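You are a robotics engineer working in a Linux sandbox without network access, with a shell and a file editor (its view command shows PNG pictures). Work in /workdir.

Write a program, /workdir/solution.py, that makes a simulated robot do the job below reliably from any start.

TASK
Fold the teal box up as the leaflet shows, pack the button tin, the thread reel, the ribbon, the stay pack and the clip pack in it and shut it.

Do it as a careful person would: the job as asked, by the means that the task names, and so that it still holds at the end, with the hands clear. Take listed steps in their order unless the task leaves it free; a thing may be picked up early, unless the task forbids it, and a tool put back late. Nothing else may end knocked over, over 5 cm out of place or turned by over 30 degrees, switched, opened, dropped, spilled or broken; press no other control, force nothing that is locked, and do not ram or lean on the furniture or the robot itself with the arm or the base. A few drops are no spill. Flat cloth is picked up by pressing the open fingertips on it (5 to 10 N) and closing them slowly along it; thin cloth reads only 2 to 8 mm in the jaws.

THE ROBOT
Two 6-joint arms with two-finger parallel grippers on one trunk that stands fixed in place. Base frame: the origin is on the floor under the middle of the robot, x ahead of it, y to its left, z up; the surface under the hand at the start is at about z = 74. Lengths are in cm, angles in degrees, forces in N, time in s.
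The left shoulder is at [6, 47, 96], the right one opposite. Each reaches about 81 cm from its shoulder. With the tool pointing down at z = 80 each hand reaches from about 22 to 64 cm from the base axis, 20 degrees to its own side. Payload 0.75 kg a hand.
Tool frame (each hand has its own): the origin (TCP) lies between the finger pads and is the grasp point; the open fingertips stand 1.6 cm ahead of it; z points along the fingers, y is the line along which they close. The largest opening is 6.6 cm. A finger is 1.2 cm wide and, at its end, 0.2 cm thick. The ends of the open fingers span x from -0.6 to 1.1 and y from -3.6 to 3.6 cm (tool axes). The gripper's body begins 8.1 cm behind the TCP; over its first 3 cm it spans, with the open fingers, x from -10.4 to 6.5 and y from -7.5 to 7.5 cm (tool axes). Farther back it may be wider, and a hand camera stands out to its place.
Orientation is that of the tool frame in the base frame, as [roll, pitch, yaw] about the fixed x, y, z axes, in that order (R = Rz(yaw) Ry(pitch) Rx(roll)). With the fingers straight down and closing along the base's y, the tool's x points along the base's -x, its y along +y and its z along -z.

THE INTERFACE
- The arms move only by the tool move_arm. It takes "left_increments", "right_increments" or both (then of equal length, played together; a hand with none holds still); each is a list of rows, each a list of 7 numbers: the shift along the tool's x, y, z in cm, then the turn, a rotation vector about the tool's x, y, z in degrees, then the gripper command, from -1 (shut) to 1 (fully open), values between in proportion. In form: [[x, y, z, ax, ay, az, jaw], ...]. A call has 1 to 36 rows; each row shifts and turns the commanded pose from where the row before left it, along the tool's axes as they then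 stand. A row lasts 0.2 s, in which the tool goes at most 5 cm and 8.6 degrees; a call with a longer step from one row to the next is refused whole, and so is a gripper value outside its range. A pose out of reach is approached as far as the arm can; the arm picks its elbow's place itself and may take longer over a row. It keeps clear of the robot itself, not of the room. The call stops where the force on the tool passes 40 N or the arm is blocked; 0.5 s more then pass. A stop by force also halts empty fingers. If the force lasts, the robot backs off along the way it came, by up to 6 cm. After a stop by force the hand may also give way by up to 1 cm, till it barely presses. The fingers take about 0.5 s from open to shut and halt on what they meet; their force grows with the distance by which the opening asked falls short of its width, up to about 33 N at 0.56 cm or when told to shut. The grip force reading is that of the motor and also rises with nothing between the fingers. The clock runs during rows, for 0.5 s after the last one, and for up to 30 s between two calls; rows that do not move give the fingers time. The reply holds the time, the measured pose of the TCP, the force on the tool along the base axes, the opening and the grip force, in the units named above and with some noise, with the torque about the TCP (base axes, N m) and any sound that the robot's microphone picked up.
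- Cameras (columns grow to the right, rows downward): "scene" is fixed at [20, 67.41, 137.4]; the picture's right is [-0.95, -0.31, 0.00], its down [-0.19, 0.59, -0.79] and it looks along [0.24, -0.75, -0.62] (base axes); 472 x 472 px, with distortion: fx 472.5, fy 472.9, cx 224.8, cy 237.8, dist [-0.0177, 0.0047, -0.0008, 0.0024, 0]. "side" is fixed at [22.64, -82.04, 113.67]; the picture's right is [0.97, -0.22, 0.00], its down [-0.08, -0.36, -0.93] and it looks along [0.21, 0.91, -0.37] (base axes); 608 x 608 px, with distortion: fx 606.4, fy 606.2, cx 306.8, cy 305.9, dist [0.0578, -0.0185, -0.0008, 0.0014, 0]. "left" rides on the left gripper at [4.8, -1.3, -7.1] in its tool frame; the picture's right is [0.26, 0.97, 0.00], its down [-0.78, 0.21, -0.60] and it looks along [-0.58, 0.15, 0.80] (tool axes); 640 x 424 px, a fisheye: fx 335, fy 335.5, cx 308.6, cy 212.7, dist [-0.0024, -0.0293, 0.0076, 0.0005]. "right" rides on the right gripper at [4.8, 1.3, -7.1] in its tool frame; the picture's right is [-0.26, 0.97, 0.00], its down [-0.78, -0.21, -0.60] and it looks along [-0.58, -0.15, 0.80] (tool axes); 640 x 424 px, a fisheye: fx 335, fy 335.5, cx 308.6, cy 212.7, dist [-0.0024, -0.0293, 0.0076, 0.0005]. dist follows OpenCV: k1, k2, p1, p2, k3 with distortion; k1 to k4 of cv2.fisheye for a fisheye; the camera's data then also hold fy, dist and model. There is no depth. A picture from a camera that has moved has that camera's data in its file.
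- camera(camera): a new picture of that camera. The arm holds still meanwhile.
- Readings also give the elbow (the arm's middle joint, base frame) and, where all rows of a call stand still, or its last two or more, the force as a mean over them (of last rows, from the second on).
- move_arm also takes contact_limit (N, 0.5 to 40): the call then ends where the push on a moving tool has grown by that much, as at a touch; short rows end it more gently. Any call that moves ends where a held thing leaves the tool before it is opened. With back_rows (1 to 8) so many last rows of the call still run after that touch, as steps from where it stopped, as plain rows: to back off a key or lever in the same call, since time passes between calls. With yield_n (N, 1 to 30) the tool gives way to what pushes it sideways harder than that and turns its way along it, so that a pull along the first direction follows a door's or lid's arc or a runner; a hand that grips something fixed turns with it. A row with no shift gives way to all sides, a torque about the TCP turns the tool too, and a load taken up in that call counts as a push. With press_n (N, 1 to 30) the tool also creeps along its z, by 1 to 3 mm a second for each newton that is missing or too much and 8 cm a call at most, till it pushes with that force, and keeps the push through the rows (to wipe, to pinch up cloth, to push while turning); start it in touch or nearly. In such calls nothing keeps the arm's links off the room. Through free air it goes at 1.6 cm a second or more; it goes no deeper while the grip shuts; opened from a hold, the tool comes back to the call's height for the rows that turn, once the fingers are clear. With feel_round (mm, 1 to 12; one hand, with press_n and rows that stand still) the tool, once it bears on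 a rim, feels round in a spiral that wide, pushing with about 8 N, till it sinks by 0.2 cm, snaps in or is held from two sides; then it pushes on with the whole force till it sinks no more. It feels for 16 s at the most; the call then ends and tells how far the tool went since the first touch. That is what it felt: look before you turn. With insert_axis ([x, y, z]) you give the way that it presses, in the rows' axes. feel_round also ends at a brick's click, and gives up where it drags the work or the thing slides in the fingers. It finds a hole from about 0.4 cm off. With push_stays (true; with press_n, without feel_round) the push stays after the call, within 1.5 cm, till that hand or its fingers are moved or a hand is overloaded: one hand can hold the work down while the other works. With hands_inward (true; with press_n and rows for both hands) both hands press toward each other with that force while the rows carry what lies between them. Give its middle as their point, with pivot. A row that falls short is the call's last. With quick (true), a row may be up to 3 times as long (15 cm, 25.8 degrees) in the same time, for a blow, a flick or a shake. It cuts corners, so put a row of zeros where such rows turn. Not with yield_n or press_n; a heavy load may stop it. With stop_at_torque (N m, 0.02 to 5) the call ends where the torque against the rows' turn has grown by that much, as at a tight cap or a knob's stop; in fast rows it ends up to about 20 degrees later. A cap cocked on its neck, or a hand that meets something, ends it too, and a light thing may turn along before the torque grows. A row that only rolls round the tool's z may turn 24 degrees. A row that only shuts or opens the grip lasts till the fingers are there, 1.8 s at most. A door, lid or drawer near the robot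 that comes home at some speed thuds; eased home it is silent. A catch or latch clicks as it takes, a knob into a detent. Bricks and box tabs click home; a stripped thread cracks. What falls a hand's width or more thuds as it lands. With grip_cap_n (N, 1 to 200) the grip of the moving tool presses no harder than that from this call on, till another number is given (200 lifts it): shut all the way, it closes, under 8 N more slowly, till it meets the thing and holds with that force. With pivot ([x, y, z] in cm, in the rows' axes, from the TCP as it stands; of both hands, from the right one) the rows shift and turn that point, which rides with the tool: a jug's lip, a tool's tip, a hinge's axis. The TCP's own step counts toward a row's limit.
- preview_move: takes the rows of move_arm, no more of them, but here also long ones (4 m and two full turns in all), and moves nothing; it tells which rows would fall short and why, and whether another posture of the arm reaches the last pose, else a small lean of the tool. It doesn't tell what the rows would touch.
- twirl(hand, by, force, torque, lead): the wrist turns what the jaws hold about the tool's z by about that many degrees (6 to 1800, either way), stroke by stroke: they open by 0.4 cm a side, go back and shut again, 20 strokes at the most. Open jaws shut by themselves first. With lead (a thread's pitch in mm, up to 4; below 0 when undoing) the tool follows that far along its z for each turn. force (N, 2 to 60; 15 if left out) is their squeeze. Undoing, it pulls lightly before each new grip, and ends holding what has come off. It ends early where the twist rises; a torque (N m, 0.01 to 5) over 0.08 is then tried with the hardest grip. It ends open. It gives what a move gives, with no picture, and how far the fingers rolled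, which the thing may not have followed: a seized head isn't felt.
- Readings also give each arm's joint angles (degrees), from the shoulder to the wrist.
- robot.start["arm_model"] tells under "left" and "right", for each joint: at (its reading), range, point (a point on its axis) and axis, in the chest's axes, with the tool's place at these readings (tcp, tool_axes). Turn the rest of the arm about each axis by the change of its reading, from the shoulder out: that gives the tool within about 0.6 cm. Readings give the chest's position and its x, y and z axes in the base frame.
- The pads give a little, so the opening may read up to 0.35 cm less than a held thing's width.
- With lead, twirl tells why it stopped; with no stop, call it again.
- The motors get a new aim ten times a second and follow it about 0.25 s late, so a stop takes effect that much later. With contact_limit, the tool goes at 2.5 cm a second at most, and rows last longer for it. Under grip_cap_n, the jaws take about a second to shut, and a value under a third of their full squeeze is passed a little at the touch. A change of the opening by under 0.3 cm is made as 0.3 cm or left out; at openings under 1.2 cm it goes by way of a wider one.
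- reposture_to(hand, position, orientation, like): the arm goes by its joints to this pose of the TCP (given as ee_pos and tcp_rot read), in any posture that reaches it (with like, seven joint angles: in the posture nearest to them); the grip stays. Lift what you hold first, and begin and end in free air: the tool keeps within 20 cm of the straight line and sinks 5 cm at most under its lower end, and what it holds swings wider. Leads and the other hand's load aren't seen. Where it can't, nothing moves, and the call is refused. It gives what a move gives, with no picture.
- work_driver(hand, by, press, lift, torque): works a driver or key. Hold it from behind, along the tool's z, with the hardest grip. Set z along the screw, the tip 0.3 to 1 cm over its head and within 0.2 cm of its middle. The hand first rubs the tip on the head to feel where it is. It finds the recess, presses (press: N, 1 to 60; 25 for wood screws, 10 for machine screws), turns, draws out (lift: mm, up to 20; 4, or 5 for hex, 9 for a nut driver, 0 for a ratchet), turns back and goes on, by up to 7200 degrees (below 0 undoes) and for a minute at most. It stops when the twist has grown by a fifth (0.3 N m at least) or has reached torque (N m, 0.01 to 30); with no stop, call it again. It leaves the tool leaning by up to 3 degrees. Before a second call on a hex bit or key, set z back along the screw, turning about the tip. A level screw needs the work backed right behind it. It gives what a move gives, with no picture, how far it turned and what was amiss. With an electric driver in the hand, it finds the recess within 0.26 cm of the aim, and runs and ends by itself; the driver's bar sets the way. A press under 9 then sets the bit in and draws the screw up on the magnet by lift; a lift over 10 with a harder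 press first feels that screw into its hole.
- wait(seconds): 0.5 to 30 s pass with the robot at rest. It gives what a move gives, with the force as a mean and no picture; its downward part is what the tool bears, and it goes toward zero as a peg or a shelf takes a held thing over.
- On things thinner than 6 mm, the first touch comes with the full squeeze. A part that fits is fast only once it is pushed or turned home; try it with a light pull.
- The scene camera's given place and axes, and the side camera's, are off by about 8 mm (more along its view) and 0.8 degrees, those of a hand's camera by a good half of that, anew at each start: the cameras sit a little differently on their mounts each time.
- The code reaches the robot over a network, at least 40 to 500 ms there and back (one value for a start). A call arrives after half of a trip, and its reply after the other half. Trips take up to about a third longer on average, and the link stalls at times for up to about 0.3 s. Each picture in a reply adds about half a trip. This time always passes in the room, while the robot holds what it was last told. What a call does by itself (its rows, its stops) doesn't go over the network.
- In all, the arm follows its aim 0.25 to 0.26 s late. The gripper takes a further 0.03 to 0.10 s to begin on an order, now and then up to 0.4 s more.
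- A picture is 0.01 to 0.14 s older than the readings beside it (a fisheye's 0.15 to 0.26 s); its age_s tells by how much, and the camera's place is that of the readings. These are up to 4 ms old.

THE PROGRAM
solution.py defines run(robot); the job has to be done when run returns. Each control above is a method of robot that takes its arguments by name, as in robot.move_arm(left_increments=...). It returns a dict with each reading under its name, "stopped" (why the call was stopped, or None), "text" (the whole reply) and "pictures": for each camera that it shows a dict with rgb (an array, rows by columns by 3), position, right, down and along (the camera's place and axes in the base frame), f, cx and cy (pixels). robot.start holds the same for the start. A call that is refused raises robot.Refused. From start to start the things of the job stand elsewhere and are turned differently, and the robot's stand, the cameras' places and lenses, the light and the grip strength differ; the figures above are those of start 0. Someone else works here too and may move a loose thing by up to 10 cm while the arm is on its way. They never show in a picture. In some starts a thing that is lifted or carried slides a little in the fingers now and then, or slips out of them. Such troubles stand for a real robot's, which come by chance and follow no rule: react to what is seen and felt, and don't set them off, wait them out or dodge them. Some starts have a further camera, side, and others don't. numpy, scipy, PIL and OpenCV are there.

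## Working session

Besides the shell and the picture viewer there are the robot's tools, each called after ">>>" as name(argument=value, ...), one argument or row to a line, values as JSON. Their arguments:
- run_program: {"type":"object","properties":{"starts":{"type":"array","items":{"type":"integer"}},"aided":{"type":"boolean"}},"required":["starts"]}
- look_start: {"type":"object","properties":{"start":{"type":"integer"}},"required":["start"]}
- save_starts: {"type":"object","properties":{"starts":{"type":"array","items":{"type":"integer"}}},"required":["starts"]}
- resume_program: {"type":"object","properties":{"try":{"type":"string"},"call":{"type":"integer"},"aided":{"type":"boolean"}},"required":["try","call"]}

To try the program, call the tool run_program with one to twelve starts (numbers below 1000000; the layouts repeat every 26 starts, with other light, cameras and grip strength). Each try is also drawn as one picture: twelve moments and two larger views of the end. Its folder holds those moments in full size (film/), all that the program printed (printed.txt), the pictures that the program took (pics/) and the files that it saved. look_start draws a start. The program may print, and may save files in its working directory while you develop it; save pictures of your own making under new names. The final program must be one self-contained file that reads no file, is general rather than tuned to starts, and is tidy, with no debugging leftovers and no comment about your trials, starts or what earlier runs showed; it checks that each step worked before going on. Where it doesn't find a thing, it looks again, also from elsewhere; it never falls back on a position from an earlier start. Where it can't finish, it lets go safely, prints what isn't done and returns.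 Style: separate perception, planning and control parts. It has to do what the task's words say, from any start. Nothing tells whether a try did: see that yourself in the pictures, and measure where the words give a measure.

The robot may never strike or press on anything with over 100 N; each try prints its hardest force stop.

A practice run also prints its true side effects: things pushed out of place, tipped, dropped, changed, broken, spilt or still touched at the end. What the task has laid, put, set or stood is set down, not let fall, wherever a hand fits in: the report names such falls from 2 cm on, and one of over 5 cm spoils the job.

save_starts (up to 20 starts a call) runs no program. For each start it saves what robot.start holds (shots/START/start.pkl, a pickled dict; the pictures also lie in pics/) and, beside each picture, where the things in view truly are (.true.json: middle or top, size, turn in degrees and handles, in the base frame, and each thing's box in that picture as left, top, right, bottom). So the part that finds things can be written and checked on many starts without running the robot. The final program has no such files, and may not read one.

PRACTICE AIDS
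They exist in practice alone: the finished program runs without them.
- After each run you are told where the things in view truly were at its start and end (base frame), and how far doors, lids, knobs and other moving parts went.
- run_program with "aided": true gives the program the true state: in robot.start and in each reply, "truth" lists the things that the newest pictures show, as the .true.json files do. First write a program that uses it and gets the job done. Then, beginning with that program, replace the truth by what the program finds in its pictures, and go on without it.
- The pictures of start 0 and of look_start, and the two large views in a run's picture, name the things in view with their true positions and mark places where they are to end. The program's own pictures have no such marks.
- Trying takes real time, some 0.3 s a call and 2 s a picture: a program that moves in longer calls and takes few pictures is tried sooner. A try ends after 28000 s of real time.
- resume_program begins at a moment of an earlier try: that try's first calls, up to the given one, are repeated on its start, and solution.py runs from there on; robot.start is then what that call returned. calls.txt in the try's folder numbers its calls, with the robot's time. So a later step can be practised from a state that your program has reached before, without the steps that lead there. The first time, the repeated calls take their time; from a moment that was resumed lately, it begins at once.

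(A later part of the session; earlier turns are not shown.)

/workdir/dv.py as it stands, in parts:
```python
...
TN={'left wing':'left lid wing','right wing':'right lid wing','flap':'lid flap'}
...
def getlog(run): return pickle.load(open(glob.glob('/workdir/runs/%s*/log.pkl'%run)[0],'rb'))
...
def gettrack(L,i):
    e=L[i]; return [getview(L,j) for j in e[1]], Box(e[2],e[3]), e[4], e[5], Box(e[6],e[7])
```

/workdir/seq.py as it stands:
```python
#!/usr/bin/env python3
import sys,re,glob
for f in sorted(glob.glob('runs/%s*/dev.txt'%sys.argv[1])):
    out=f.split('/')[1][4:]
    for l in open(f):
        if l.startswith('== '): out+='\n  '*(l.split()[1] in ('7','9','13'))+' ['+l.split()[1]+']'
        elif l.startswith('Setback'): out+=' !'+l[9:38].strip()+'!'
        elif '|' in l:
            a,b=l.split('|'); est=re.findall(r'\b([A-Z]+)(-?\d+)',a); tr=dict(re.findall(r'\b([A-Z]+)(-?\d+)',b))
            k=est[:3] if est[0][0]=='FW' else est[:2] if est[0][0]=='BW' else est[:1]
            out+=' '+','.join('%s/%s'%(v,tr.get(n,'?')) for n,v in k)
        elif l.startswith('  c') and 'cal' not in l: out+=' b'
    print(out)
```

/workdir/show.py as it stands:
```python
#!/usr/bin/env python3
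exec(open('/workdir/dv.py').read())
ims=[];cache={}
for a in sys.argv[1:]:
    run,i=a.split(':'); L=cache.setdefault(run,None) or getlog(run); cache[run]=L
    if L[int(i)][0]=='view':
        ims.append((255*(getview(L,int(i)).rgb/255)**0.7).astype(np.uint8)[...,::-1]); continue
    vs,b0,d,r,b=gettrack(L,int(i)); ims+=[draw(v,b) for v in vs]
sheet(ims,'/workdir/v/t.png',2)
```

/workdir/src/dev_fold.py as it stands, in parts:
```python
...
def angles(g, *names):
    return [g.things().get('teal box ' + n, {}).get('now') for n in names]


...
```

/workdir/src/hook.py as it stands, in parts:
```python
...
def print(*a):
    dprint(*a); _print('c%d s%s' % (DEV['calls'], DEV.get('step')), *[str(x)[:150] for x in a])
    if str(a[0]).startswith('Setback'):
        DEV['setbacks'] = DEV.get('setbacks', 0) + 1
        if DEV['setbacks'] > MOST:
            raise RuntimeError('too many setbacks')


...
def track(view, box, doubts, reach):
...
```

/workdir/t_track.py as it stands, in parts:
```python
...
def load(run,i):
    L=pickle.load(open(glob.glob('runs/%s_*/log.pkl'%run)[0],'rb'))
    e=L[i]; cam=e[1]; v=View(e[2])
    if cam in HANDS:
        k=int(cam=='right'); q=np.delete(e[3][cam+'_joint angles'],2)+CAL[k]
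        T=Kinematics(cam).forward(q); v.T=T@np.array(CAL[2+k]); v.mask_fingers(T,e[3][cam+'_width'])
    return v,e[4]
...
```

View /workdir/v/t.png

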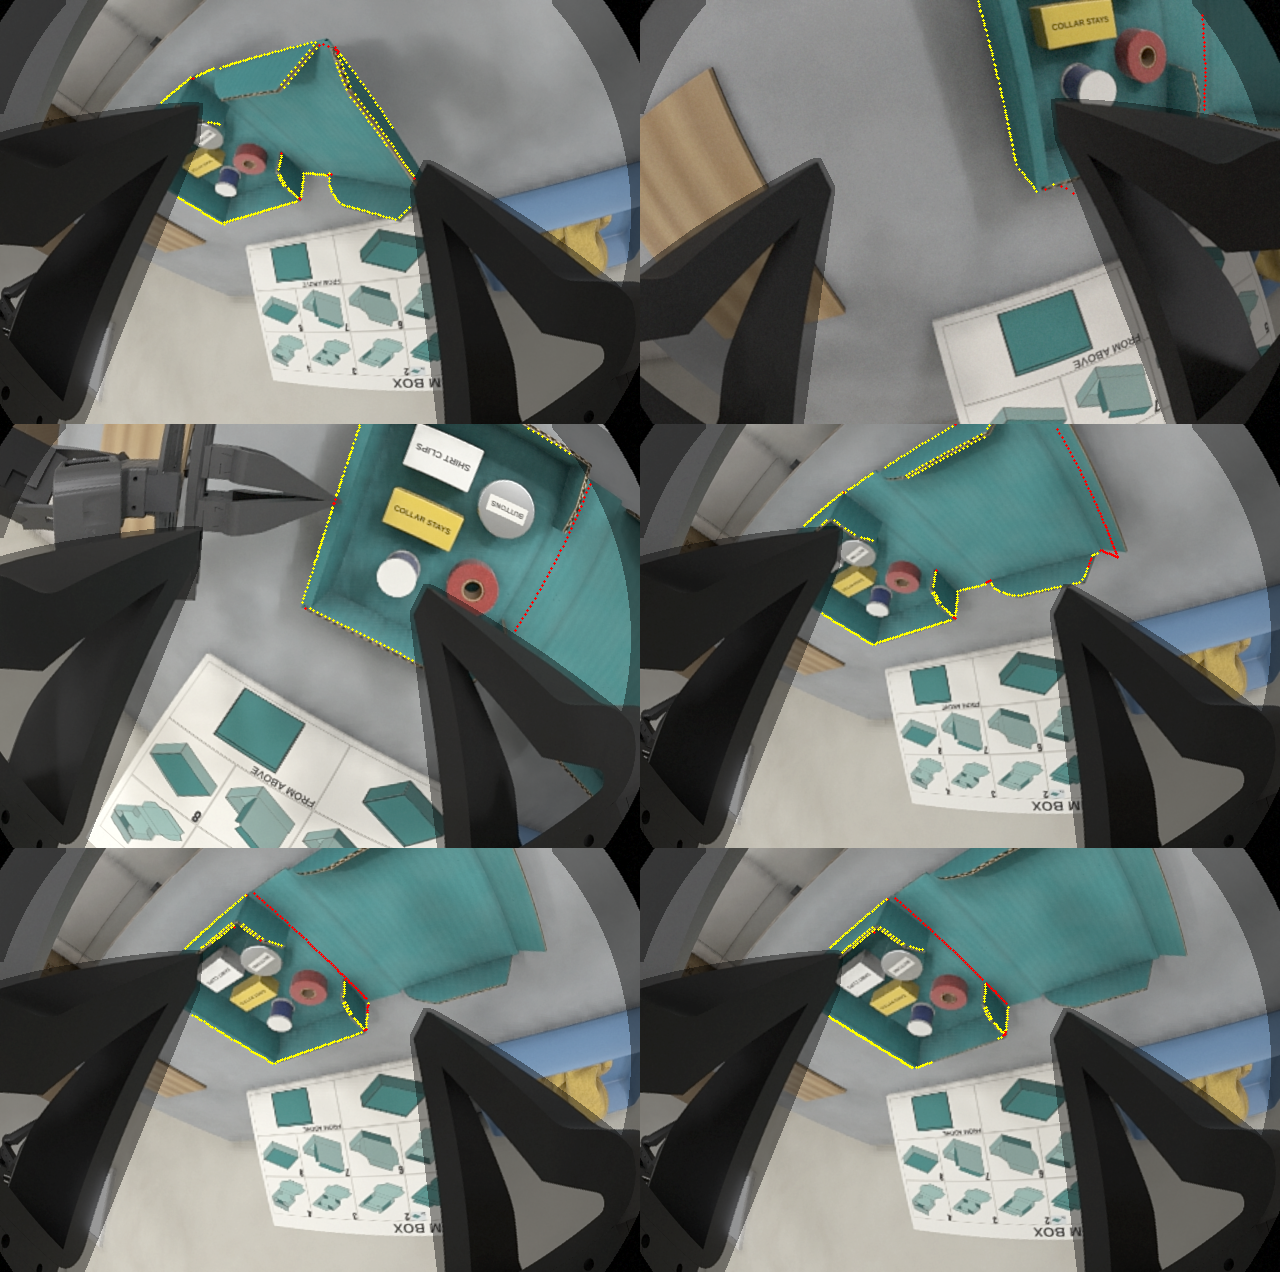

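```bash
cd /workdir && sed -n '/== 9/,$p' runs/066_start16/dev.txt | cut -c1-170 | head -60; ./seq.py 066 | cut -c1-400
```

```text
== 9 fold in the lid's flap c283 t664
  c287 t670 #393 108/0 @35.1 6.6 -13 err 0.22 0.17 0.06 0.8   
  c293 t686 #401 96/0 @40.1 2.7 -0 err 0.70 0.18 0.23 0.8 FL-1 | FL0
  c299 t700 #409 93/1 @40.2 2.4 -0 err 0.65 0.13 0.24 0.7 FL6 | FL9
  c305 t714 #417 93/2 @40.4 1.7 -0 err 0.71 0.12 0.24 0.9 FL18 | FL18
  c312 t732 #426 97/1 @41.1 -0.3 0 err 0.80 0.22 0.21 1.3 FL33 | FL31
  c318 t747 #434 94/0 @41.3 -0.6 0 err 0.83 0.22 0.15 1.3 FL59 | FL58
== 10 fold in the lid's right wing c318 t747
  c321 t753 #439 105/1 @40.7 -0.7 0 err 0.22 0.13 0.05 1.3   
  c327 t768 #447 207/1 @40.2 2.8 -0 err 0.66 0.10 0.17 0.9 RW1 | RW0
  c333 t782 #455 203/3 @39.7 2.8 0 err 0.68 0.11 0.18 0.4 RW6 | RW8
  c339 t796 #463 202/2 @39.2 2.7 2 err 0.71 0.10 0.19 0.7 RW16 | RW19
  c345 t813 #471 194/3 @38.0 2.6 5 err 0.76 0.01 0.14 0.6 RW26 | RW30
  c352 t834 #480 202/1 @37.4 2.7 5 err 0.70 0.11 0.12 1.3 RW72 | RW73
  c358 t852 #488 202/3 @37.2 2.7 5 err 0.73 0.02 0.14 1.2 RW89 | RW89
== 11 fold in the lid's left wing c358 t852
  c360 t855 #492 252/0 @37.3 2.9 5 err 0.76 0.20 0.14 1.2 LW2 | LW1
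Setback: an arm fell short of its aim
  c367 t866 #502 229/5 @37.2 2.8 5 err 0.72 0.12 0.14 1.0 LW39 | LW1
  c369 t869 #506 254/0 @37.3 2.9 5 err 0.77 0.20 0.12 1.2 LW4 | LW1
Setback: an arm fell short of its aim
  c376 t880 #516 226/6 @37.2 2.8 5 err 0.74 0.10 0.12 1.1 LW36 | LW1
  c378 t883 #520 252/0 @37.3 2.9 5 err 0.78 0.17 0.12 1.2 LW6 | LW1
Setback: an arm fell short of its aim
  c386 t895 #531 227/6 @37.3 2.8 5 err 0.78 0.11 0.13 1.1 LW32 | LW1
  c388 t898 #535 251/1 @37.3 2.9 5 err 0.78 0.19 0.15 1.3 LW1 | LW1
Setback: an arm fell short of its aim
  c395 t908 #545 226/4 @37.2 2.8 5 err 0.72 0.12 0.13 1.0 LW39 | LW1
  c397 t912 #549 249/1 @37.3 2.9 5 err 0.77 0.19 0.13 1.2 LW37 | LW1
Setback: an arm fell short of its aim
Traceback (most recent call last):
  File "solution.py", line 1777, in run
    job.attempt(*steps[i][1:])
    ~~~~~~~~~~~^^^^^^^^^^^^^^^
  File "solution.py", line 1285, in attempt
    raise Unfinished("five attempts came to nothing")
<run_path>.Unfinished: five attempts came to nothing

se Unfinished("five attempts came to nothing")
<run_path>.Unfinished: five attempts came to nothing
 36.5 2.7 4.0 WT81 BW-0 L-1 FL57 LS89 LBE84 LW-4 RBE84 RW89
real 1437 s
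start13 [0] [1] b b -2/0 4/10 13/20 37/32 74/72 88/87 [2] b b 0/0 7/8 18/17 !stopped in row 15 (left hand)! 22/? 22/? 23/? 23/24 42/42 78/78 86/86 [3] -10/-9 85/85 [4] -20/-20 86/86 [5] b b -21/-20 87/86 [6] b b b -9/-9 86/84
   [7] 2/0 7/7 9/8 9/9 9/12 12/12 0/-0,5/0,6/12 41/44,8/1,13/14 [8] b b
   [9] b -1/0 6/9 18/19 59/57 [10] 1/0 14/10 29/17 82/82 95/94 [11] 3/0 16/12 -8/48 51/49 85/85 92/92 [12] b b 0/0,-0/? 24/26,3/?
   [13] b b [14] b b [15] b b [16] b b [17] b b [18] [19] 24/?,2/-0 27/?,3/? 25/?,2/? 90/90,60/58 85/?,92/? [end]
start16 [0] [1] b b -1/0 3/6 26/19 44/42 77/76 86/85 [2] b b 1/0 7/6 23/17 27/27 51/52 74/73 81/81 !the box has left its place! 82/81 82/? 82/? 81/81 86/86 [3] -9/-8 85/85 [4] -9/-9 85/85 [5] b b -9/-8 86/85 [6] b b b -9/-8 86/85
   [7] 1/0 0/1 9/7 12/11 1/-0,3/1,3/11 47/45,5/3,5/12 [8] b !the inner wall doesn't lie ag! 36/49,39/54,57/33 47/?,38/54,57/33 !the inner wall doesn't lie ag! 34/49,51/39,76/61 46/?,41/39,61/61 b
   [9] b -1/0 6/9 18/18 33/31 59/58 [10] b 1/0 6/8 16/19 26/30 72/73 89/89 [11] 2/1 !an arm fell short of its aim! 39/1 4/1 !an arm fell short of its aim! 36/1 6/1 !an arm fell short of its aim! 32/1 1/1 !an arm fell short of its aim! 39/1 37/1 !an arm fell short of its aim!
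start17 [0] [1] b b -1/0 4/11 5/22 3/32 2/35 1/37 44/37 79/77 87/86 [2] b b -0/0 6/7 17/15 25/26 45/44 !the box has left its place! 44/? 39/? 40/? 41/44 77/77 85/85 [3] -7/-7 85/85 [4] -12/-11 85/85 [5] b b -11/-11 86/85 [6] b b -7/-7 86/85
   [7] 4/0 7/8 7/8 12/9 1/-0,3/1,3/9 47/44,5/3,5/12 [8] b !the tabs didn't click! 51/49,45/52,69/62 51/?,44/52,63/62 b
   [9] b 3/0 14/12 24/25 61/59 [10] b -0/0 9/12 18/22 40/40 88/88 [11] b 13/0 17/28 48/50 87/87 [12] b -0/0,1/? 25/26,2/?
   [13] b b [14] b !the thread reel isn't between! b b b [15] b b [16] b b [17] b b [18] [19] 24/?,3/-0 87/?,89/? 91/?,89/? !stopped in row 2 (left hand):! 7/?,-2/-3 7/?,-3/-3 8/?,-2/? 93/?,88/? 91/?,89/? !stopped in row 2 (left hand):! 6/6,-2/-3 6/6,-3/-3 90/?,81/? 92/?,89/? 90/6,45/-3 90/6,45/-3 !the box doesn't look as expec! 53/?,92/? 90/?,95/? 53/?,92/? 89/?,94/? 30/?,90/-3 89/?,94/-3 34/?,88
start18 [0] [1] b b -2/0 4/10 14/22 33/29 76/74 87/86 [2] b b 0/0 13/13 19/26 41/40 78/78 85/85 [3] b b -8/-8 86/85 [4] -14/-14 85/85 [5] b b -14/-14 87/86 [6] b b -9/-8 85/84
   [7] 2/0 5/3 5/7 12/13 2/-0,4/0,3/13 43/44,7/1,11/15 [8] b b
   [9] b -0/0 8/7 16/20 41/33 55/53 [10] b 0/0 15/12 16/24 46/39 83/83 93/93 [11] b 0/0 19/16 37/38 38/38 43/43 !the box has left its place! 43/43 44/43 47/43 87/87 96/96 [12] b 0/0,-0/? 27/27,1/?
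   [13] b b [14] b b [15] b b [16] b b [17] b b [18] [19] 23/?,4/0 88/?,83/? 91/?,92/? !stopped in row 3 (left hand):! 7/?,-2/-3 7/?,-3/-3 87/?,84/? 85/?,94/? !stopped in row 6 (left hand):! 5/7,1/-3 6/7,-3/-3 84/?,92/? 92/?,90/? !stopped in row 6 (left hand):! 95/6,84/-3 6/6,-3/-3 84/?,92/? 91/?,90/? !stopped in row 3 (left hand):! 94/6,88/-3 95/6,84/-3 [end]
start19 [0] [1] b b -2/0 7/13 11/23 42/36 78/76 87/86 [2] b b -1/0 10/10 15/18 30/27 43/44 !the box has left its place! 41/? 43/? 49/? 44/43 78/77 85/85 [3] -7/-6 84/85 [4] -11/-11 84/85 [5] b b -11/-10 87/86 [6] b b -7/-6 86/85
   [7] 1/0 6/6 9/9 10/11 1/-0,3/0,3/11 41/44,8/1,12/13 [8] b !the inner wall doesn't lie ag! 29/49,52/54,77/45 51/?,40/54,59/45 b
   [9] b 1/0 6/11 24/18 53/53 [10] -0/0 8/12 11/18 26/31 67/69 82/82 91/90 [11] b 5/0 5/17 17/28 51/54 88/88 [12] b -0/0,1/? 25/27,2/?
   [13] b b [14] b b [15] b b [16] b b [17] b b [18] [19] 23/?,4/-0 33/?,-4/? 25/?,2/? 91/90,65/65 91/?,88/? [end]
start48 [0] [1] b b -0/0 6/11 9/21 36/34 77/75 87/86 [2] b b 1/0 12/11 21/22 36/37 72/72 84/84 [3] b b -9/-8 85/85 [4] -14/-14 85/86 [5] b b -14/-13 87/85 [6] b b -9/-8 87/85
   [7] 1/0 5/8 10/13 12/16 3/-0,4/0,6/16 43/44,8/1,12/18 [8] b !stopped in row 5 (right hand)! 40/51,50/50,75/56 50/?,45/50,68/56 b
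   [9] b -1/0 4/9 22/20 56/53 [10] 2/0 18/12 80/80 91/91 [11] 11/0 17/31 48/51 86/87 93/94 [12] b -1/0,5/? 23/23,7/?
   [13] b b [14] b b [15] b b [16] b b [17] b b [18] [19] 21/?,9/6 33/?,-4/? 21/?,9/? 92/90,64/64 87/?,92/92 [end]
```

```bash
cd /workdir && cat calls.py; for s in 13 18 16 17 19 48; do echo "### $s"; sed -n '/== 8/,/== 9/p' runs/066_start$s/dev.txt | cut -c1-130; done
```

```text
#!/usr/bin/env python3
exec(open('/workdir/dv.py').read())
run,a,b=sys.argv[1],int(sys.argv[2]),int(sys.argv[3]); hands=[h for h in HANDS if len(sys.argv)<5 or h[0] in sys.argv[4]]
for e in getlog(run):
    if e[0]=='call' and a<=e[1]<=b and e[2]!='camera':
        s='c%d t%.0f %s'%(e[1],e[3]['t'],e[2][:4])
        for h in hands:
            k=Kinematics(h); g,q=e[5][h]; T=k.forward(q); G=k.forward(g); p=apply(T,(.36,0,TIP)); d=p-apply(G,(.36,0,TIP))
            s+=' %s %.1f %.1f %.2f d %.2f %.2f %.2f F %.0f %.0f %.0f w%.2f g%.0f'%(h[0].upper(),*p[:2],p[2]-74,*d,*e[3][h+'_ft_force'],e[3][h+'_width'],e[3][h+'_gripper_force'])
        print(s,'|',e[4] if len(sys.argv)<6 else ' '.join(x for x in e[4].split() if x[0] in '-0123456789' or x.rstrip('-0123456789') in sys.argv[5].split(',')),(e[3].get('stopped') or '')[:60])
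### 13
== 8 roll in the inner wall and lock it c235 t573
  c240 t583 #332 165/3 @38.4 5.8 -17 err 0.25 -0.19 0.10 0.5   
    245 heard: click, click
  c251 t617 #345 113/1 @38.4 5.9 -17 err 0.30 -0.09 -0.03 0.2   
== 9 fold in the lid's flap c251 t617
### 18
== 8 roll in the inner wall and lock it c205 t459
  c210 t468 #291 120/3 @37.3 3.9 -15 err 0.14 -0.47 0.04 1.2   
    218 heard: click, click
  c221 t500 #304 66/2 @37.5 4.0 -15 err 0.31 -0.41 0.01 1.1   
== 9 fold in the lid's flap c221 t500
### 16
== 8 roll in the inner wall and lock it c234 t534
  c239 t544 #331 162/2 @38.5 4.4 -15 err 0.11 0.01 0.02 1.0   
Setback: the inner wall doesn't lie against the front wall
  c250 t569 #345 369/42 @37.5 5.7 -13 err 0.80 0.12 0.15 0.9 FW36 WT39 IW57 | FW49 WT54 IW33
  c255 t582 #352 103/3 @37.1 5.7 -13 err 0.36 0.18 -0.01 0.7 FW47 WT38 IW57 | WT54 IW33
Setback: the inner wall doesn't lie against the front wall
  c266 t613 #366 358/47 @35.7 6.5 -13 err 0.78 0.11 0.19 1.1 FW34 WT51 IW76 | FW49 WT39 IW61
  c271 t626 #373 104/2 @35.2 6.6 -13 err 0.32 0.17 -0.00 0.9 FW46 WT41 IW61 | WT39 IW61
    280 heard: click, click
  c283 t664 #387 108/0 @35.2 6.6 -13 err 0.31 0.16 0.04 0.9   
== 9 fold in the lid's flap c283 t664
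### 17
== 8 roll in the inner wall and lock it c238 t550
  c243 t560 #337 163/2 @37.9 4.0 -15 err -0.29 0.36 0.08 1.0   
Setback: the tabs didn't click
  c261 t598 #358 365/47 @37.5 5.4 -14 err 0.23 0.52 0.07 0.5 FW51 WT45 IW69 | FW49 WT52 IW62
  c266 t612 #365 104/0 @37.0 5.2 -14 err -0.28 0.32 0.15 0.4 FW51 WT44 IW63 | WT52 IW62
    271 heard: click, click
  c277 t647 #378 111/1 @37.2 5.3 -14 err -0.12 0.43 0.06 0.4   
== 9 fold in the lid's flap c277 t647
### 19
== 8 roll in the inner wall and lock it c221 t485
  c226 t494 #314 161/2 @38.6 3.8 -15 err -0.06 0.26 0.07 -0.1   
Setback: the inner wall doesn't lie against the front wall
  c238 t518 #329 368/48 @37.0 5.1 -13 err -0.05 0.50 -0.08 0.7 FW29 WT52 IW77 | FW49 WT54 IW45
  c243 t531 #336 102/3 @37.0 4.9 -14 err -0.13 0.30 0.10 0.3 FW51 WT40 IW59 | WT54 IW45
    252 heard: click, click
  c255 t566 #350 108/1 @37.1 5.0 -14 err -0.03 0.37 -0.02 0.4   
== 9 fold in the lid's flap c255 t566
### 48
== 8 roll in the inner wall and lock it c205 t470
  c210 t479 #291 166/7 @38.4 4.3 -15 err 0.12 0.04 0.04 -0.6   
Setback: stopped in row 5 (right hand): the force on the tool passed its limit at 40 N (the readings are from after the stop); the
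  c223 t509 #307 293/42 @38.7 3.1 -15 err 0.24 -0.01 0.12 0.1 FW40 WT50 IW75 | FW51 WT50 IW56
  c228 t522 #314 102/4 @38.8 3.1 -15 err 0.24 0.10 0.05 -0.0 FW50 WT45 IW68 | WT50 IW56
    239 heard: click, click
  c242 t561 #330 109/1 @39.1 3.4 -15 err 0.12 0.16 0.07 -0.9   
== 9 fold in the lid's flap c242 t561
```

```bash
cd /workdir && echo 13; ./calls.py 066_start13 241 249 r FW,WT,IW; echo 18; ./calls.py 066_start18 211 219 r FW,WT,IW; echo 16; ./calls.py 066_start16 240 246 r FW,WT,IW;  ./calls.py 066_start16 256 261 r FW,WT,IW; ./calls.py 066_start16 272 281 r FW,WT,IW; echo 17; ./calls.py 066_start17 244 256 r FW,WT,IW; echo 19; ./calls.py 066_start19 227 232 r FW,WT,IW; echo 48;  ./calls.py 066_start48 211 218 r FW,WT,IW
```

```text
13
c241 t586 move R 32.9 -12.5 9.72 d 0.04 0.14 0.24 F 7 7 -4 w6.55 g0 | 38.1 6.0 -17.0 WT1 IW14 
c242 t588 move R 33.6 -10.9 4.67 d 0.16 -0.17 0.19 F -5 -5 4 w6.55 g0 | 38.1 6.0 -17.0 FW44 WT1 IW14 
c243 t596 move R 36.3 -0.5 1.37 d -0.11 0.08 -0.53 F 10 15 5 w2.27 g7 | 38.1 6.0 -17.0 FW89 WT96 IW62 
c244 t599 move R 36.2 -1.0 1.47 d -0.06 0.22 -0.05 F 10 16 -5 w1.19 g21 | 38.1 6.0 -17.0 FW89 WT71 IW103 
c245 t604 move R 36.1 -1.3 7.88 d -0.20 -0.06 -0.22 F 8 14 -4 w2.23 g0 | 38.1 6.0 -17.0 FW90 WT80 IW99 
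c246 t608 move R 36.0 -1.0 7.63 d -0.30 0.07 -0.38 F 9 14 -3 w0.00 g21 | 38.1 6.0 -17.0 FW90 WT80 IW99 
c247 t609 move R 36.1 -1.0 5.41 d -0.25 0.02 -0.29 F -0 1 3 w0.00 g21 | 38.1 6.0 -17.0 FW90 WT80 IW99 
c248 t611 move R 36.1 -1.0 4.98 d -0.24 0.06 -0.02 F -1 -1 12 w0.00 g20 | 38.1 6.0 -17.0 FW90 WT80 IW99 
c249 t613 move R 36.1 -1.0 10.99 d 0.04 -0.00 0.00 F 1 2 -6 w0.00 g21 | 38.1 6.0 -17.0 FW90 WT80 IW99 
18
c211 t471 move R 32.6 -14.7 9.48 d 0.13 -0.04 0.04 F 8 6 -4 w6.58 g0 | 37.2 4.4 -16.0 WT1 IW15 
c212 t472 move R 33.1 -12.7 4.43 d 0.14 0.05 -0.01 F -5 -5 3 w6.58 g0 | 37.2 4.4 -16.0 FW44 WT1 IW15 
c213 t481 move R 35.5 -2.4 1.44 d -0.11 0.18 -0.40 F 0 3 6 w2.23 g3 | 37.2 4.4 -16.0 FW89 WT95 IW64 
c214 t483 move R 35.4 -2.7 1.76 d -0.04 0.43 0.18 F 9 14 -5 w1.36 g22 | 37.2 4.4 -16.0 FW89 WT74 IW98 
c215 t489 move R 35.5 -3.1 8.05 d 0.02 0.07 0.01 F 9 13 -4 w2.23 g0 | 37.2 4.4 -16.0 FW90 WT74 IW104 
c216 t492 move R 35.6 -3.0 8.12 d 0.10 0.02 0.19 F 8 11 -4 w0.00 g16 | 37.2 4.4 -16.0 FW90 WT75 IW104 
c217 t493 move R 35.5 -3.2 5.53 d -0.04 -0.19 -0.11 F -3 -5 2 w0.00 g16 | 37.2 4.4 -16.0 FW90 WT75 IW104 
c218 t495 move R 35.4 -3.3 4.85 d -0.13 -0.34 -0.09 F -5 -6 16 w0.00 g16 | 37.2 4.4 -16.0 FW91 WT79 IW100 
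c219 t497 move R 35.6 -3.3 10.90 d 0.18 0.05 0.05 F 1 1 -6 w0.00 g16 | 37.2 4.4 -16.0 FW90 WT79 IW100 
16
c240 t546 move R 33.6 -14.1 9.36 d 0.08 -0.02 -0.05 F 7 8 -4 w6.59 g0 | 38.4 4.4 -16.0 WT3 IW12 
c241 t548 move R 34.2 -12.2 4.49 d 0.11 0.02 0.08 F -5 -5 5 w6.59 g0 | 38.4 4.4 -16.0 FW45 WT3 IW12 
c242 t556 move R 36.5 -2.0 1.62 d -0.27 0.09 -0.20 F 4 8 6 w2.24 g2 | 38.4 4.4 -16.0 FW89 WT98 IW60 
c243 t558 move R 36.5 -2.0 2.14 d -0.12 0.68 0.38 F 13 19 -5 w2.02 g20 | 38.4 4.4 -16.0 FW89 WT96 IW63 
c244 t561 move R 36.9 -2.9 13.11 d 0.28 -0.26 11.35 F 0 1 -5 w6.59 g0 | 38.4 4.4 -16.0 FW50 WT54 IW33 
c245 t564 move R 37.0 -2.9 13.13 d 0.35 -0.29 11.37 F 0 0 -6 w6.59 g0 | 36.7 5.6 -14.0 FW49 WT54 IW33 
c246 t565 repo R 37.0 -2.9 13.13 d 0.00 0.00 0.00 F -1 1 -6 w6.59 g0 | 36.7 5.6 -14.0 FW49 WT54 IW33 
c256 t590 move R 34.8 -3.4 7.87 d -0.00 0.25 0.01 F 2 1 4 w6.59 g0 | 36.7 5.5 -14.0 FW49 WT54 IW33 
c257 t592 move R 35.4 -1.6 3.10 d 0.14 0.08 0.24 F -5 -8 3 w6.59 g0 | 36.7 5.5 -14.0 FW49 WT54 IW33 
c258 t600 move R 35.9 -0.6 2.26 d 0.39 0.26 0.47 F 8 12 12 w3.56 g18 | 36.8 5.6 -14.0 FW83 WT21 IW112 
c259 t602 move R 35.1 -0.9 2.37 d -0.29 0.55 -0.04 F 12 21 -3 w3.59 g19 | 36.1 5.2 -16.0 FW82 WT27 IW106 
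c260 t605 move R 35.5 -1.8 13.57 d 0.18 -0.32 11.16 F 1 1 -6 w6.59 g0 | 36.1 5.2 -16.0 WT39 IW61 
c261 t608 move R 35.6 -1.8 13.62 d 0.19 -0.35 11.21 F -1 0 -6 w6.59 g0 | 34.9 6.4 -14.0 FW49 WT39 IW61 
c272 t634 move R 32.9 -2.9 7.76 d -0.13 -0.09 -0.05 F 2 1 5 w6.59 g0 | 34.9 6.4 -14.0 FW49 WT39 IW61 
c273 t635 move R 33.7 -0.9 2.81 d 0.20 -0.02 -0.00 F -6 -8 4 w6.59 g0 | 34.9 6.4 -14.0 FW49 WT39 IW61 
c274 t643 move R 33.4 -0.2 1.13 d -0.25 -0.28 -0.67 F 3 4 4 w2.21 g1 | 34.9 6.4 -14.0 FW88 WT70 IW95 
c275 t645 move R 33.4 -0.6 0.85 d -0.14 -0.07 -0.42 F 10 16 -8 w0.86 g19 | 34.9 6.4 -14.0 FW90 WT70 IW110 
c276 t651 move R 33.5 -0.5 7.96 d -0.05 0.09 -0.04 F 10 16 -4 w2.21 g0 | 34.9 6.4 -14.0 FW90 WT76 IW102 
c277 t654 move R 33.5 -0.3 7.87 d -0.06 0.07 -0.02 F 9 15 -3 w0.00 g16 | 34.9 6.4 -14.0 FW90 WT76 IW102 
c278 t655 move R 33.6 -0.3 5.75 d 0.02 0.12 0.15 F 2 1 4 w0.00 g16 | 34.9 6.4 -14.0 FW90 WT76 IW102 
c279 t657 move R 33.6 -0.3 5.06 d 0.01 0.09 0.16 F 4 6 12 w0.00 g16 | 34.9 6.4 -14.0 FW89 WT80 IW98 
c280 t658 move R 33.6 -0.3 5.05 d 0.02 0.08 0.16 F 6 8 18 w0.00 g16 | 34.9 6.4 -14.0 FW89 WT81 IW98 
c281 t660 move R 33.6 -0.4 10.92 d 0.03 -0.07 -0.13 F 1 0 -6 w0.00 g16 | 34.9 6.4 -14.0 FW89 WT81 IW98 
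17
c244 t562 move R 33.0 -14.5 9.47 d 0.04 0.15 0.03 F 7 8 -3 w6.59 g0 | 38.2 3.6 -16.0 WT3 IW12 
c245 t564 move R 33.5 -12.6 4.45 d 0.05 0.07 0.01 F -4 -5 3 w6.59 g0 | 38.2 3.6 -16.0 FW44 WT3 IW12 
c246 t571 move R 36.0 -2.5 1.65 d -0.17 -0.01 -0.24 F 6 6 7 w2.30 g2 | 38.2 3.6 -16.0 FW89 WT98 IW60 
c247 t574 move R 35.9 -2.8 1.84 d -0.09 0.27 0.05 F 10 15 -6 w1.34 g19 | 38.2 3.6 -16.0 FW89 WT74 IW97 
c248 t579 move R 35.8 -3.1 8.04 d -0.17 0.02 -0.05 F 8 13 -4 w2.24 g0 | 38.2 3.6 -16.0 FW90 WT70 IW108 
c249 t582 move R 36.0 -2.9 7.92 d -0.09 0.05 -0.06 F 9 12 -4 w0.00 g20 | 38.2 3.6 -16.0 FW90 WT70 IW107 
c250 t584 move R 36.0 -2.9 5.79 d -0.01 0.07 0.11 F 1 2 3 w0.00 g20 | 38.2 3.6 -16.0 FW51 WT51 IW62 
c251 t585 move R 36.1 -2.8 5.14 d 0.00 0.13 0.15 F -0 -0 13 w0.00 g20 | 38.2 3.6 -16.0 FW50 WT53 IW67 
c252 t586 move R 36.1 -2.8 5.08 d 0.01 0.12 0.10 F -3 -3 16 w0.00 g20 | 38.2 3.6 -16.0 FW50 WT53 IW67 
c253 t588 move R 36.1 -2.8 5.06 d 0.01 0.12 0.08 F 1 1 22 w0.00 g20 | 38.2 3.6 -16.0 FW50 WT54 IW67 
c254 t589 move R 36.1 -2.9 10.97 d 0.08 -0.05 -0.09 F 1 2 -6 w0.00 g21 | 38.2 3.6 -16.0 FW49 WT52 IW62 
c255 t591 move R 36.0 -3.2 13.76 d -0.06 -0.41 2.70 F -0 1 -6 w6.60 g0 | 38.2 3.6 -16.0 WT52 IW62 
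c256 t594 move R 36.0 -3.2 13.77 d -0.04 -0.42 2.71 F 0 1 -6 w6.60 g0 | 37.3 4.9 -14.0 FW49 WT52 IW62 
19
c227 t495 move R 33.5 -14.8 9.42 d -0.05 0.16 0.13 F 8 8 -4 w6.60 g0 | 38.7 3.5 -15.0 WT1 IW13 
c228 t497 move R 34.2 -13.2 4.38 d 0.08 -0.14 0.10 F -6 -6 4 w6.60 g0 | 38.7 3.5 -15.0 FW44 WT1 IW13 
c229 t505 move R 36.8 -2.8 1.75 d -0.09 -0.12 -0.27 F 4 5 8 w2.38 g1 | 38.7 3.5 -15.0 FW88 WT98 IW57 
c230 t506 move R 36.8 -2.8 1.59 d -0.07 -0.08 -0.29 F 6 8 9 w2.16 g3 | 38.7 3.5 -15.0 FW89 WT98 IW60 
c231 t508 move R 36.7 -3.0 1.86 d -0.00 0.27 0.13 F 11 16 -5 w1.42 g23 | 38.7 3.5 -15.0 FW89 WT76 IW92 
c232 t511 move R 36.1 -3.5 12.96 d -0.59 -0.23 11.23 F 1 -1 -6 w6.60 g0 | 38.7 3.5 -15.0 FW50 WT54 IW45 
48
c211 t481 move R 33.5 -14.2 9.56 d -0.11 0.07 0.04 F 7 6 -4 w6.57 g0 | 38.3 4.3 -14.0 WT1 IW18 
c212 t483 move R 34.0 -12.4 4.36 d -0.07 -0.12 -0.15 F -5 -5 4 w6.57 g0 | 38.3 4.3 -14.0 FW44 WT1 IW18 
c213 t491 move R 36.4 -2.1 1.54 d -0.29 0.01 -0.30 F 7 10 10 w2.17 g6 | 38.3 4.3 -14.0 FW89 WT96 IW62 
c214 t493 move R 36.4 -2.5 1.79 d -0.20 0.27 0.11 F 8 13 -6 w1.31 g20 | 38.3 4.3 -14.0 FW89 WT73 IW98 
c215 t498 move R 35.8 -2.0 7.15 d -0.75 0.78 -0.88 F 13 26 -13 w2.41 g6 | 37.8 4.2 -15.0 FW89 WT74 IW95 
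c216 t500 move R 36.3 -3.4 5.27 d -0.36 -0.79 -2.66 F -2 -3 -1 w1.65 g33 | 37.9 3.1 -13.0 FW89 WT71 IW102 stopped in row 5 (right hand): the force on the tool passed 
c217 t502 move R 35.7 -3.3 13.13 d -0.88 -0.71 5.19 F 2 0 -5 w6.59 g0 | 37.8 2.8 -13.0 WT50 IW56 
c218 t505 move R 35.7 -3.3 13.20 d -0.89 -0.69 5.26 F 0 1 -6 w6.59 g0 | 38.5 3.1 -15.0 FW51 WT50 IW56 
```

```bash
cd /workdir && sed -n '/^class Front/,/^class Back/p' src_bak_063/p4_plan.py | sed -n '18,70p'; sed -n '/def roll_front/,/def raise_back/p' src_bak_063/p6_job.py | head -24; for s in 3 12 22 5 10 20; do c=$(grep '== 8' runs/063_start$s/dev.txt | sed 's/.* c\([0-9]*\) .*/\1/'); echo $s; ./calls.py 063_start$s $((c+7)) $((c+13)) r FW,WT,IW | cut -c1-120; done
```

```text
        """The outer finger slides under the inner wall and swings the front wall up by it."""
        steps = [Step(self.grip(u, 0.33, -34, finger=-1), OPEN) for u in (-10.4, -10, -9.6, -9.2, -8.7)]
        for angle in (*range(5, 101, 5), *[100] * 6, *range(90, 44, -10)):
            r, width = np.interp(angle, (0, 25, 60), (8.7, 7.7, 7.4)), np.interp(angle, (15, 50), (OPEN, 3))
            steps.append(Step(self.grip(*r * heading(180 - angle) + [0, CARD], -34, width, -1), width))
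        return steps + line([steps[-1].T, self.grip(-10, 9, -34, 3, -1)])

    def before_rolling(self, back):
        return self.grip(*self.inner_point(self.wall, self.bend, 1.5) + [-back / 2, back], -25)

    def rolling(self):
        """The inner finger pushes the inner wall over the top and down."""
        keys = np.array([[self.wall, self.bend, -25, 0], [86, max(28, self.bend), -18, 3.5],
                         [90, max(60, self.bend), -10, 7], [90, 95, 0, 7], [88, 135, 0, 7]])
        steps = []
        for k in (*np.arange(0.125, 1, 0.125), *np.arange(1, 3.1, 0.25), *np.linspace(3, 3.7, 5)[1:]):
            wall, bend, tilt, push = (np.interp(k, range(len(keys)), key) for key in keys.T)
            force = push * self.vector(*heading(90 - wall - bend) * [bend < 95, 1])
            steps.append(Step(self.grip(*self.inner_point(wall, bend, 0.2), tilt), OPEN, force, (0, OPEN / 2, TIP)))
        return steps

    def sinking(self):
        return [Step(self.grip(3.2, z, 0, w), w, -7 * UP, (0, w / 2, TIP))
                for z, w in zip(np.linspace(3.3, 0.7, 7), (5.8, 4.8, 3.8, 3.5, 3.5, 3.5, 3.5))]

    def clamping(self, z):
        """Shutting the jaws swings the inner wall upright; they stay up, so as not to jam its tabs on the floor."""
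        widths = (3.5, 3.2, 2.8, 2.4, 2.0, 1.6, 1.3, 1.0, 1.0, 1.0)
        return [Step(self.grip(w - 0.15, z + 0.03 * i, -0.5 * i, w), w * (w > 1.5)) for i, w in enumerate(widths)]

    def astride(self, z, tilt=0):
        return self.grip(0.33, z, tilt, 0)

    def seating(self):
        """Rocking the hard grip draws the inner wall down along the front wall, its tabs into the slots."""
        return ([Step(self.astride(1.6, tilt), opening) for tilt, opening in
                 [(-2, 1.7), (-5, 1.7), *[(-5, 0)] * 3, *[(t, 0) for t in range(-3, 10, 2)], (9, 0), (9, 0),
                  *[(3, 2.2)] * 3]] + line([self.astride(1.6, 3), self.astride(8)]))


class Back(Section):
    def roll_front(self):
        arm = self.right
        if self.box.angles["front wall"] < 25:
            self.raise_front()
        self.hold(self.left, (0, 15, 2 * CARD), -70, 30, 20)
        front = self.see_front()
        self.doubts = [any_front(92, 180)]
        if front.bend < 125:
            arm.fly(front.before_rolling(4))
            arm.come(front.before_rolling(0))
            arm.play(front.rolling(), grip_cap_n=200)
            arm.play(front.sinking())
            height = apply(inv(self.box.T) @ arm.pose(), (0, 0, TIP))[2]
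            if height > 2.5:
                raise Setback("the inner wall doesn't go over")
            arm.play(front.clamping(height))
        else:
            arm.come(front.astride(8), front.astride(1.6), opening=5)
            arm.play([Step(front.astride(1.6), 0)] * 4, grip_cap_n=200)
        if not 0.5 < arm.width() < 1.4:
            raise Setback("the inner wall doesn't lie against the front wall")
        clicks = self.rig.clicks
        arm.play(front.seating())
        top = self.box.T @ tip_at(tool(90, 10), (0, -7.15, 4.9))
3
c208 t440 move R 32.4 -12.6 4.21 d 0.12 0.03 0.03 F -4 -6 4 w6.60 g0 | 37.1 4.0 -16.0 FW45 WT1 IW12 
c209 t445 move R 35.2 -3.5 4.90 d 0.16 0.28 1.13 F -0 -2 21 w6.50 g0 | 37.1 4.0 -16.0 FW92 WT46 IW48 
c210 t447 move R 35.3 -2.3 0.36 d -0.25 -0.09 -0.38 F -3 -2 6 w3.58 g1 | 37.1 4.0 -16.0 FW87 WT74 IW70 
c211 t450 move R 34.7 -2.9 0.29 d -0.51 0.29 -0.31 F 4 8 -8 w2.18 g33 | 36.7 3.6 -17.0 FW89 WT40 IW119 
c212 t453 move R 34.4 -3.8 13.28 d -0.81 -0.61 12.68 F 1 3 -6 w6.60 g0 | 36.7 3.6 -17.0 FW50 WT38 IW61 
c213 t456 move R 34.4 -3.8 13.29 d -0.88 -0.56 12.70 F 2 3 -5 w6.60 g0 | 38.0 5.0 -17.0 FW50 WT38 IW61 
c214 t457 repo R 34.4 -3.8 13.29 d 0.00 -0.01 -0.00 F 1 2 -6 w6.60 g0 | 38.0 5.0 -17.0 FW50 WT38 IW61 
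12
c211 t479 move R 32.1 -13.5 4.06 d 0.24 0.09 -0.04 F -4 -6 4 w6.61 g0 | 37.0 2.3 -18.0 FW44 WT1 IW12 
c212 t484 move R 34.7 -4.7 4.05 d -0.01 0.05 0.34 F 2 2 10 w6.57 g0 | 37.0 2.3 -18.0 FW91 WT66 IW47 
c213 t486 move R 35.0 -3.2 0.55 d -0.34 -0.01 -0.14 F -1 -2 5 w3.50 g1 | 36.9 2.2 -18.0 FW88 WT96 IW51 
c214 t490 move R 34.7 -4.0 0.81 d -0.22 0.22 0.03 F 10 16 -8 w0.87 g27 | 37.0 2.3 -18.0 FW90 WT70 IW110 
c215 t495 move R 34.7 -4.4 8.09 d -0.20 -0.23 0.10 F 6 10 -4 w2.20 g0 | 36.9 2.1 -18.0 FW90 WT79 IW100 
c216 t499 move R 34.9 -4.2 8.06 d -0.15 -0.14 0.18 F 7 11 -4 w0.00 g26 | 36.9 2.1 -18.0 FW90 WT79 IW100 
c217 t500 move R 35.0 -4.4 5.48 d 0.01 -0.35 -0.11 F 2 2 3 w0.00 g26 | 36.9 2.1 -18.0 FW90 WT79 IW100 
22
c188 t445 move R 32.8 -14.2 4.27 d -0.18 -0.24 0.02 F -4 -4 4 w6.60 g0 | 37.5 2.7 -16.0 FW44 WT1 IW14 
c189 t450 move R 35.5 -5.0 4.00 d 0.07 -0.02 0.20 F 2 2 8 w6.60 g0 | 37.5 2.7 -16.0 FW86 WT78 IW35 
c190 t452 move R 35.8 -3.3 0.66 d -0.14 0.05 -0.13 F 0 2 5 w3.49 g2 | 37.5 2.7 -16.0 FW88 WT97 IW48 
c191 t455 move R 35.5 -4.3 0.68 d -0.08 0.10 -0.20 F 11 15 -9 w0.88 g29 | 37.6 2.8 -16.0 FW90 WT71 IW109 
c192 t460 move R 35.4 -4.2 8.13 d -0.20 0.26 0.05 F 8 13 -4 w2.24 g0 | 37.4 2.7 -16.0 FW89 WT80 IW98 
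c193 t464 move R 35.5 -4.2 8.00 d -0.13 0.02 0.02 F 8 12 -2 w0.00 g23 | 37.4 2.7 -16.0 FW89 WT80 IW98 
c194 t465 move R 35.8 -4.3 5.48 d 0.11 -0.01 -0.20 F 2 2 4 w0.00 g23 | 37.4 2.7 -16.0 FW89 WT80 IW98 
5
c202 t433 move R 31.5 -14.0 4.15 d 0.07 -0.15 0.11 F -4 -5 4 w6.60 g0 | 36.2 2.9 -18.0 FW43 WT1 IW14 
c203 t438 move R 34.5 -4.9 3.93 d 0.11 0.15 0.21 F 3 4 8 w6.60 g0 | 36.2 2.9 -18.0 FW87 WT76 IW34 
c204 t440 move R 34.8 -3.5 0.66 d -0.08 -0.14 -0.04 F -1 -2 4 w3.52 g1 | 36.2 2.9 -18.0 FW88 WT96 IW52 
c205 t443 move R 34.6 -4.2 1.18 d 0.01 0.16 0.29 F 9 15 -7 w1.03 g22 | 36.2 2.9 -18.0 FW90 WT70 IW108 
c206 t448 move R 34.4 -4.5 8.16 d -0.19 -0.04 0.16 F 8 12 -5 w2.23 g0 | 36.2 2.9 -18.0 FW89 WT80 IW99 
c207 t452 move R 34.5 -4.2 8.16 d -0.16 0.04 0.25 F 8 12 -4 w0.00 g21 | 36.2 2.9 -18.0 FW89 WT80 IW99 
c208 t453 move R 34.5 -4.4 5.21 d -0.17 -0.14 -0.39 F 1 1 4 w0.00 g21 | 36.2 2.9 -18.0 FW89 WT80 IW99 
10
c185 t415 move R 33.0 -14.4 4.14 d -0.08 0.03 -0.08 F -4 -4 5 w6.59 g0 | 37.2 2.3 -15.0 FW44 WT1 IW14 
c186 t420 move R 35.4 -5.3 4.23 d 0.01 0.22 0.46 F 2 4 7 w6.59 g0 | 37.2 2.3 -15.0 FW90 WT74 IW32 
c187 t422 move R 35.6 -3.8 0.64 d -0.27 -0.01 -0.12 F -5 -7 4 w3.55 g2 | 37.2 2.3 -15.0 FW88 WT97 IW50 
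c188 t426 move R 35.5 -4.7 0.82 d -0.12 0.15 -0.04 F 10 14 -8 w0.89 g31 | 37.3 2.4 -15.0 FW90 WT71 IW109 
c189 t431 move R 35.5 -4.8 8.10 d -0.07 0.06 0.05 F 9 14 -3 w2.22 g0 | 37.3 2.4 -15.0 FW89 WT80 IW99 
c190 t435 move R 35.6 -4.7 8.04 d -0.05 0.03 0.08 F 8 12 -4 w0.00 g25 | 37.3 2.4 -15.0 FW89 WT80 IW99 
c191 t436 move R 35.6 -4.7 5.80 d -0.04 0.00 0.15 F 1 1 3 w0.00 g25 | 37.3 2.4 -15.0 FW89 WT80 IW99 
20
c191 t495 move R 32.9 -14.6 4.20 d -0.09 -0.12 -0.04 F -5 -6 3 w6.59 g0 | 37.6 2.3 -15.0 FW44 WT1 IW14 
c192 t500 move R 35.3 -5.4 3.96 d -0.06 0.07 0.18 F 3 4 6 w6.59 g0 | 37.6 2.3 -15.0 FW86 WT79 IW34 
c193 t502 move R 35.6 -3.8 0.70 d -0.22 0.06 -0.06 F -2 -2 4 w3.57 g1 | 37.6 2.3 -15.0 FW88 WT97 IW48 
c194 t506 move R 35.4 -4.8 0.78 d -0.15 0.10 -0.15 F 10 16 -9 w0.87 g30 | 37.7 2.3 -15.0 FW90 WT71 IW109 
c195 t511 move R 35.4 -5.0 8.07 d -0.16 -0.07 0.02 F 4 8 -5 w2.19 g0 | 37.6 2.3 -15.0 FW89 WT80 IW99 
c196 t515 move R 35.5 -4.6 8.04 d -0.09 0.13 0.08 F 9 13 -2 w0.00 g26 | 37.6 2.3 -15.0 FW89 WT80 IW99 
c197 t516 move R 35.5 -4.7 5.65 d -0.15 0.03 -0.01 F -1 0 4 w0.00 g26 | 37.6 2.3 -15.0 FW89 WT80 IW99 
```

```bash
cd /workdir && cat sub.py && cat > t_fold.py <<'E'
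# regression of the tracker on logged pictures: python3 t_fold.py TAG RUNS...   (stores results in v/reg_TAG.pkl)
exec(open('/workdir/dv.py').read())
import os
tag=sys.argv[1]; out={}
if os.environ.get('X'): exec(open(os.environ['X']).read())
only=os.environ.get('N')
for d in [d for r in sys.argv[2:] for d in sorted(glob.glob('runs/%s*'%r))]:
    L=getlog(d[5:]+'/../'+d[5:]) if 0 else pickle.load(open(d+'/log.pkl','rb'))
    for i,e in enumerate(L):
        if e[0]!='track' or not e[4]: continue
        names=[n for c in e[4] for n in c[0]]
        if only and not any(k in names[0] for k in only.split(',')): continue
        vs,b0,doubts,reach,b=gettrack(L,i)
        t=vs[0].e[6]
        if not t: continue
        dd={x['name']:x for x in (t['things'] if isinstance(t,dict) else t)}
        tr={n:dd['teal box '+TN.get(n,n)]['now'] for n in names if 'teal box '+TN.get(n,n) in dd}
        if 'fix' in globals(): doubts=fix(doubts,b0)
        t0=time.time(); s,f,m=track(vs[0],b0,doubts,reach)
        out[d[5:],i]=(names,tr,{n:b.angles[n] for n in names},{n:s.angles[n] for n in names},f,m,time.time()-t0)
pickle.dump(out,open('v/reg_%s.pkl'%tag,'wb'))
from collections import defaultdict
G=defaultdict(list)
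for k,(names,tr,old,new,f,m,t) in out.items():
    n=names[0]
    if n in tr: G[n].append((abs(old[n]-tr[n]),abs(new[n]-tr[n]),t))
for n,v in G.items():
    v=np.array(v); print('%-16s n%3d  >6: old %2d new %2d  >15: old %2d new %2d  t %.1f'%(n,len(v),*(v[:,:2]>6).sum(0),*(v[:,:2]>15).sum(0),v[:,2].mean()))
E
./show.py $(grep -A8 '== 1 ' runs/066_start17/dev.txt | grep -o '#[0-9]*' | sed -n '5p;7p' | tr -d '#' | sed 's/^/066_start17:/') $(grep 'LW-8' runs/066_start13/dev.txt | grep -o '#[0-9]*' | tr -d '#' | sed 's/^/066_start13:/') 066_start16:549; grep -A10 '== 1 ' runs/066_start17/dev.txt | cut -c1-140
```

```text
def sub(f,a,b,n=1):
    f={'see':'p2_see','items':'p3_items','plan':'p4_plan','ctl':'p5_ctl','job':'p6_job','model':'p1_model','head':'p0_head'}.get(f,f); f='/workdir/src/%s.py'%f
    s=open(f).read(); assert a in s,(f,a); assert n==0 or s.count(a)==1,('many',a); open(f,'w').write(s.replace(a,b))
def between(f,a,b,new):
    f={'see':'p2_see','items':'p3_items','plan':'p4_plan','ctl':'p5_ctl','job':'p6_job','model':'p1_model','head':'p0_head'}.get(f,f); f='/workdir/src/%s.py'%f
    s=open(f).read(); i=s.index(a); j=s.index(b,i) if b else len(s); open(f,'w').write(s[:i]+new+s[j:])
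== 1 fold up the left side c20 t30
  c22 t34 #31 253/45 @44.6 4.8 -9 err 0.20 0.60 -0.04 0.9   
  c27 t46 #38 272/34 @42.3 17.0 -2 err 0.05 0.63 -0.09 0.8   
  c30 t52 #43 203/22 @42.3 16.7 -2 err 0.01 0.34 0.04 1.0 LS-1 LFE0 LBE-0 | LS0 LFE0 LBE-0
  c36 t66 #51 200/24 @42.9 16.6 -2 err -0.07 0.38 0.11 1.3 LS4 LFE1 LBE-0 | LS11 LFE0 LBE0
  c42 t80 #59 198/21 @43.7 16.4 -1 err -0.02 0.42 0.11 0.8 LS5 LFE2 LBE-0 | LS22 LFE0 LBE0
  c48 t95 #67 203/20 @43.8 16.4 -1 err -0.04 0.48 0.12 0.8 LS3 LFE2 LBE0 | LS32 LFE0 LBE0
  c54 t109 #75 201/21 @43.8 16.4 -1 err -0.05 0.46 0.10 0.7 LS2 LFE-1 LBE0 | LS35 LFE0 LBE0
  c60 t123 #83 201/22 @43.9 16.3 -1 err -0.03 0.41 0.10 0.7 LS1 LFE-1 LBE-0 | LS37 LFE0 LBE0
  c66 t138 #91 203/16 @43.9 16.2 -1 err -0.06 0.44 0.13 0.7 LS44 LFE-0 LBE-0 | LS37 LFE0 LBE0
  c73 t158 #100 201/16 @44.5 16.0 -1 err 0.01 0.47 0.08 0.9 LS79 LFE-1 LBE-3 | LS77 LFE-0 LBE-0
```

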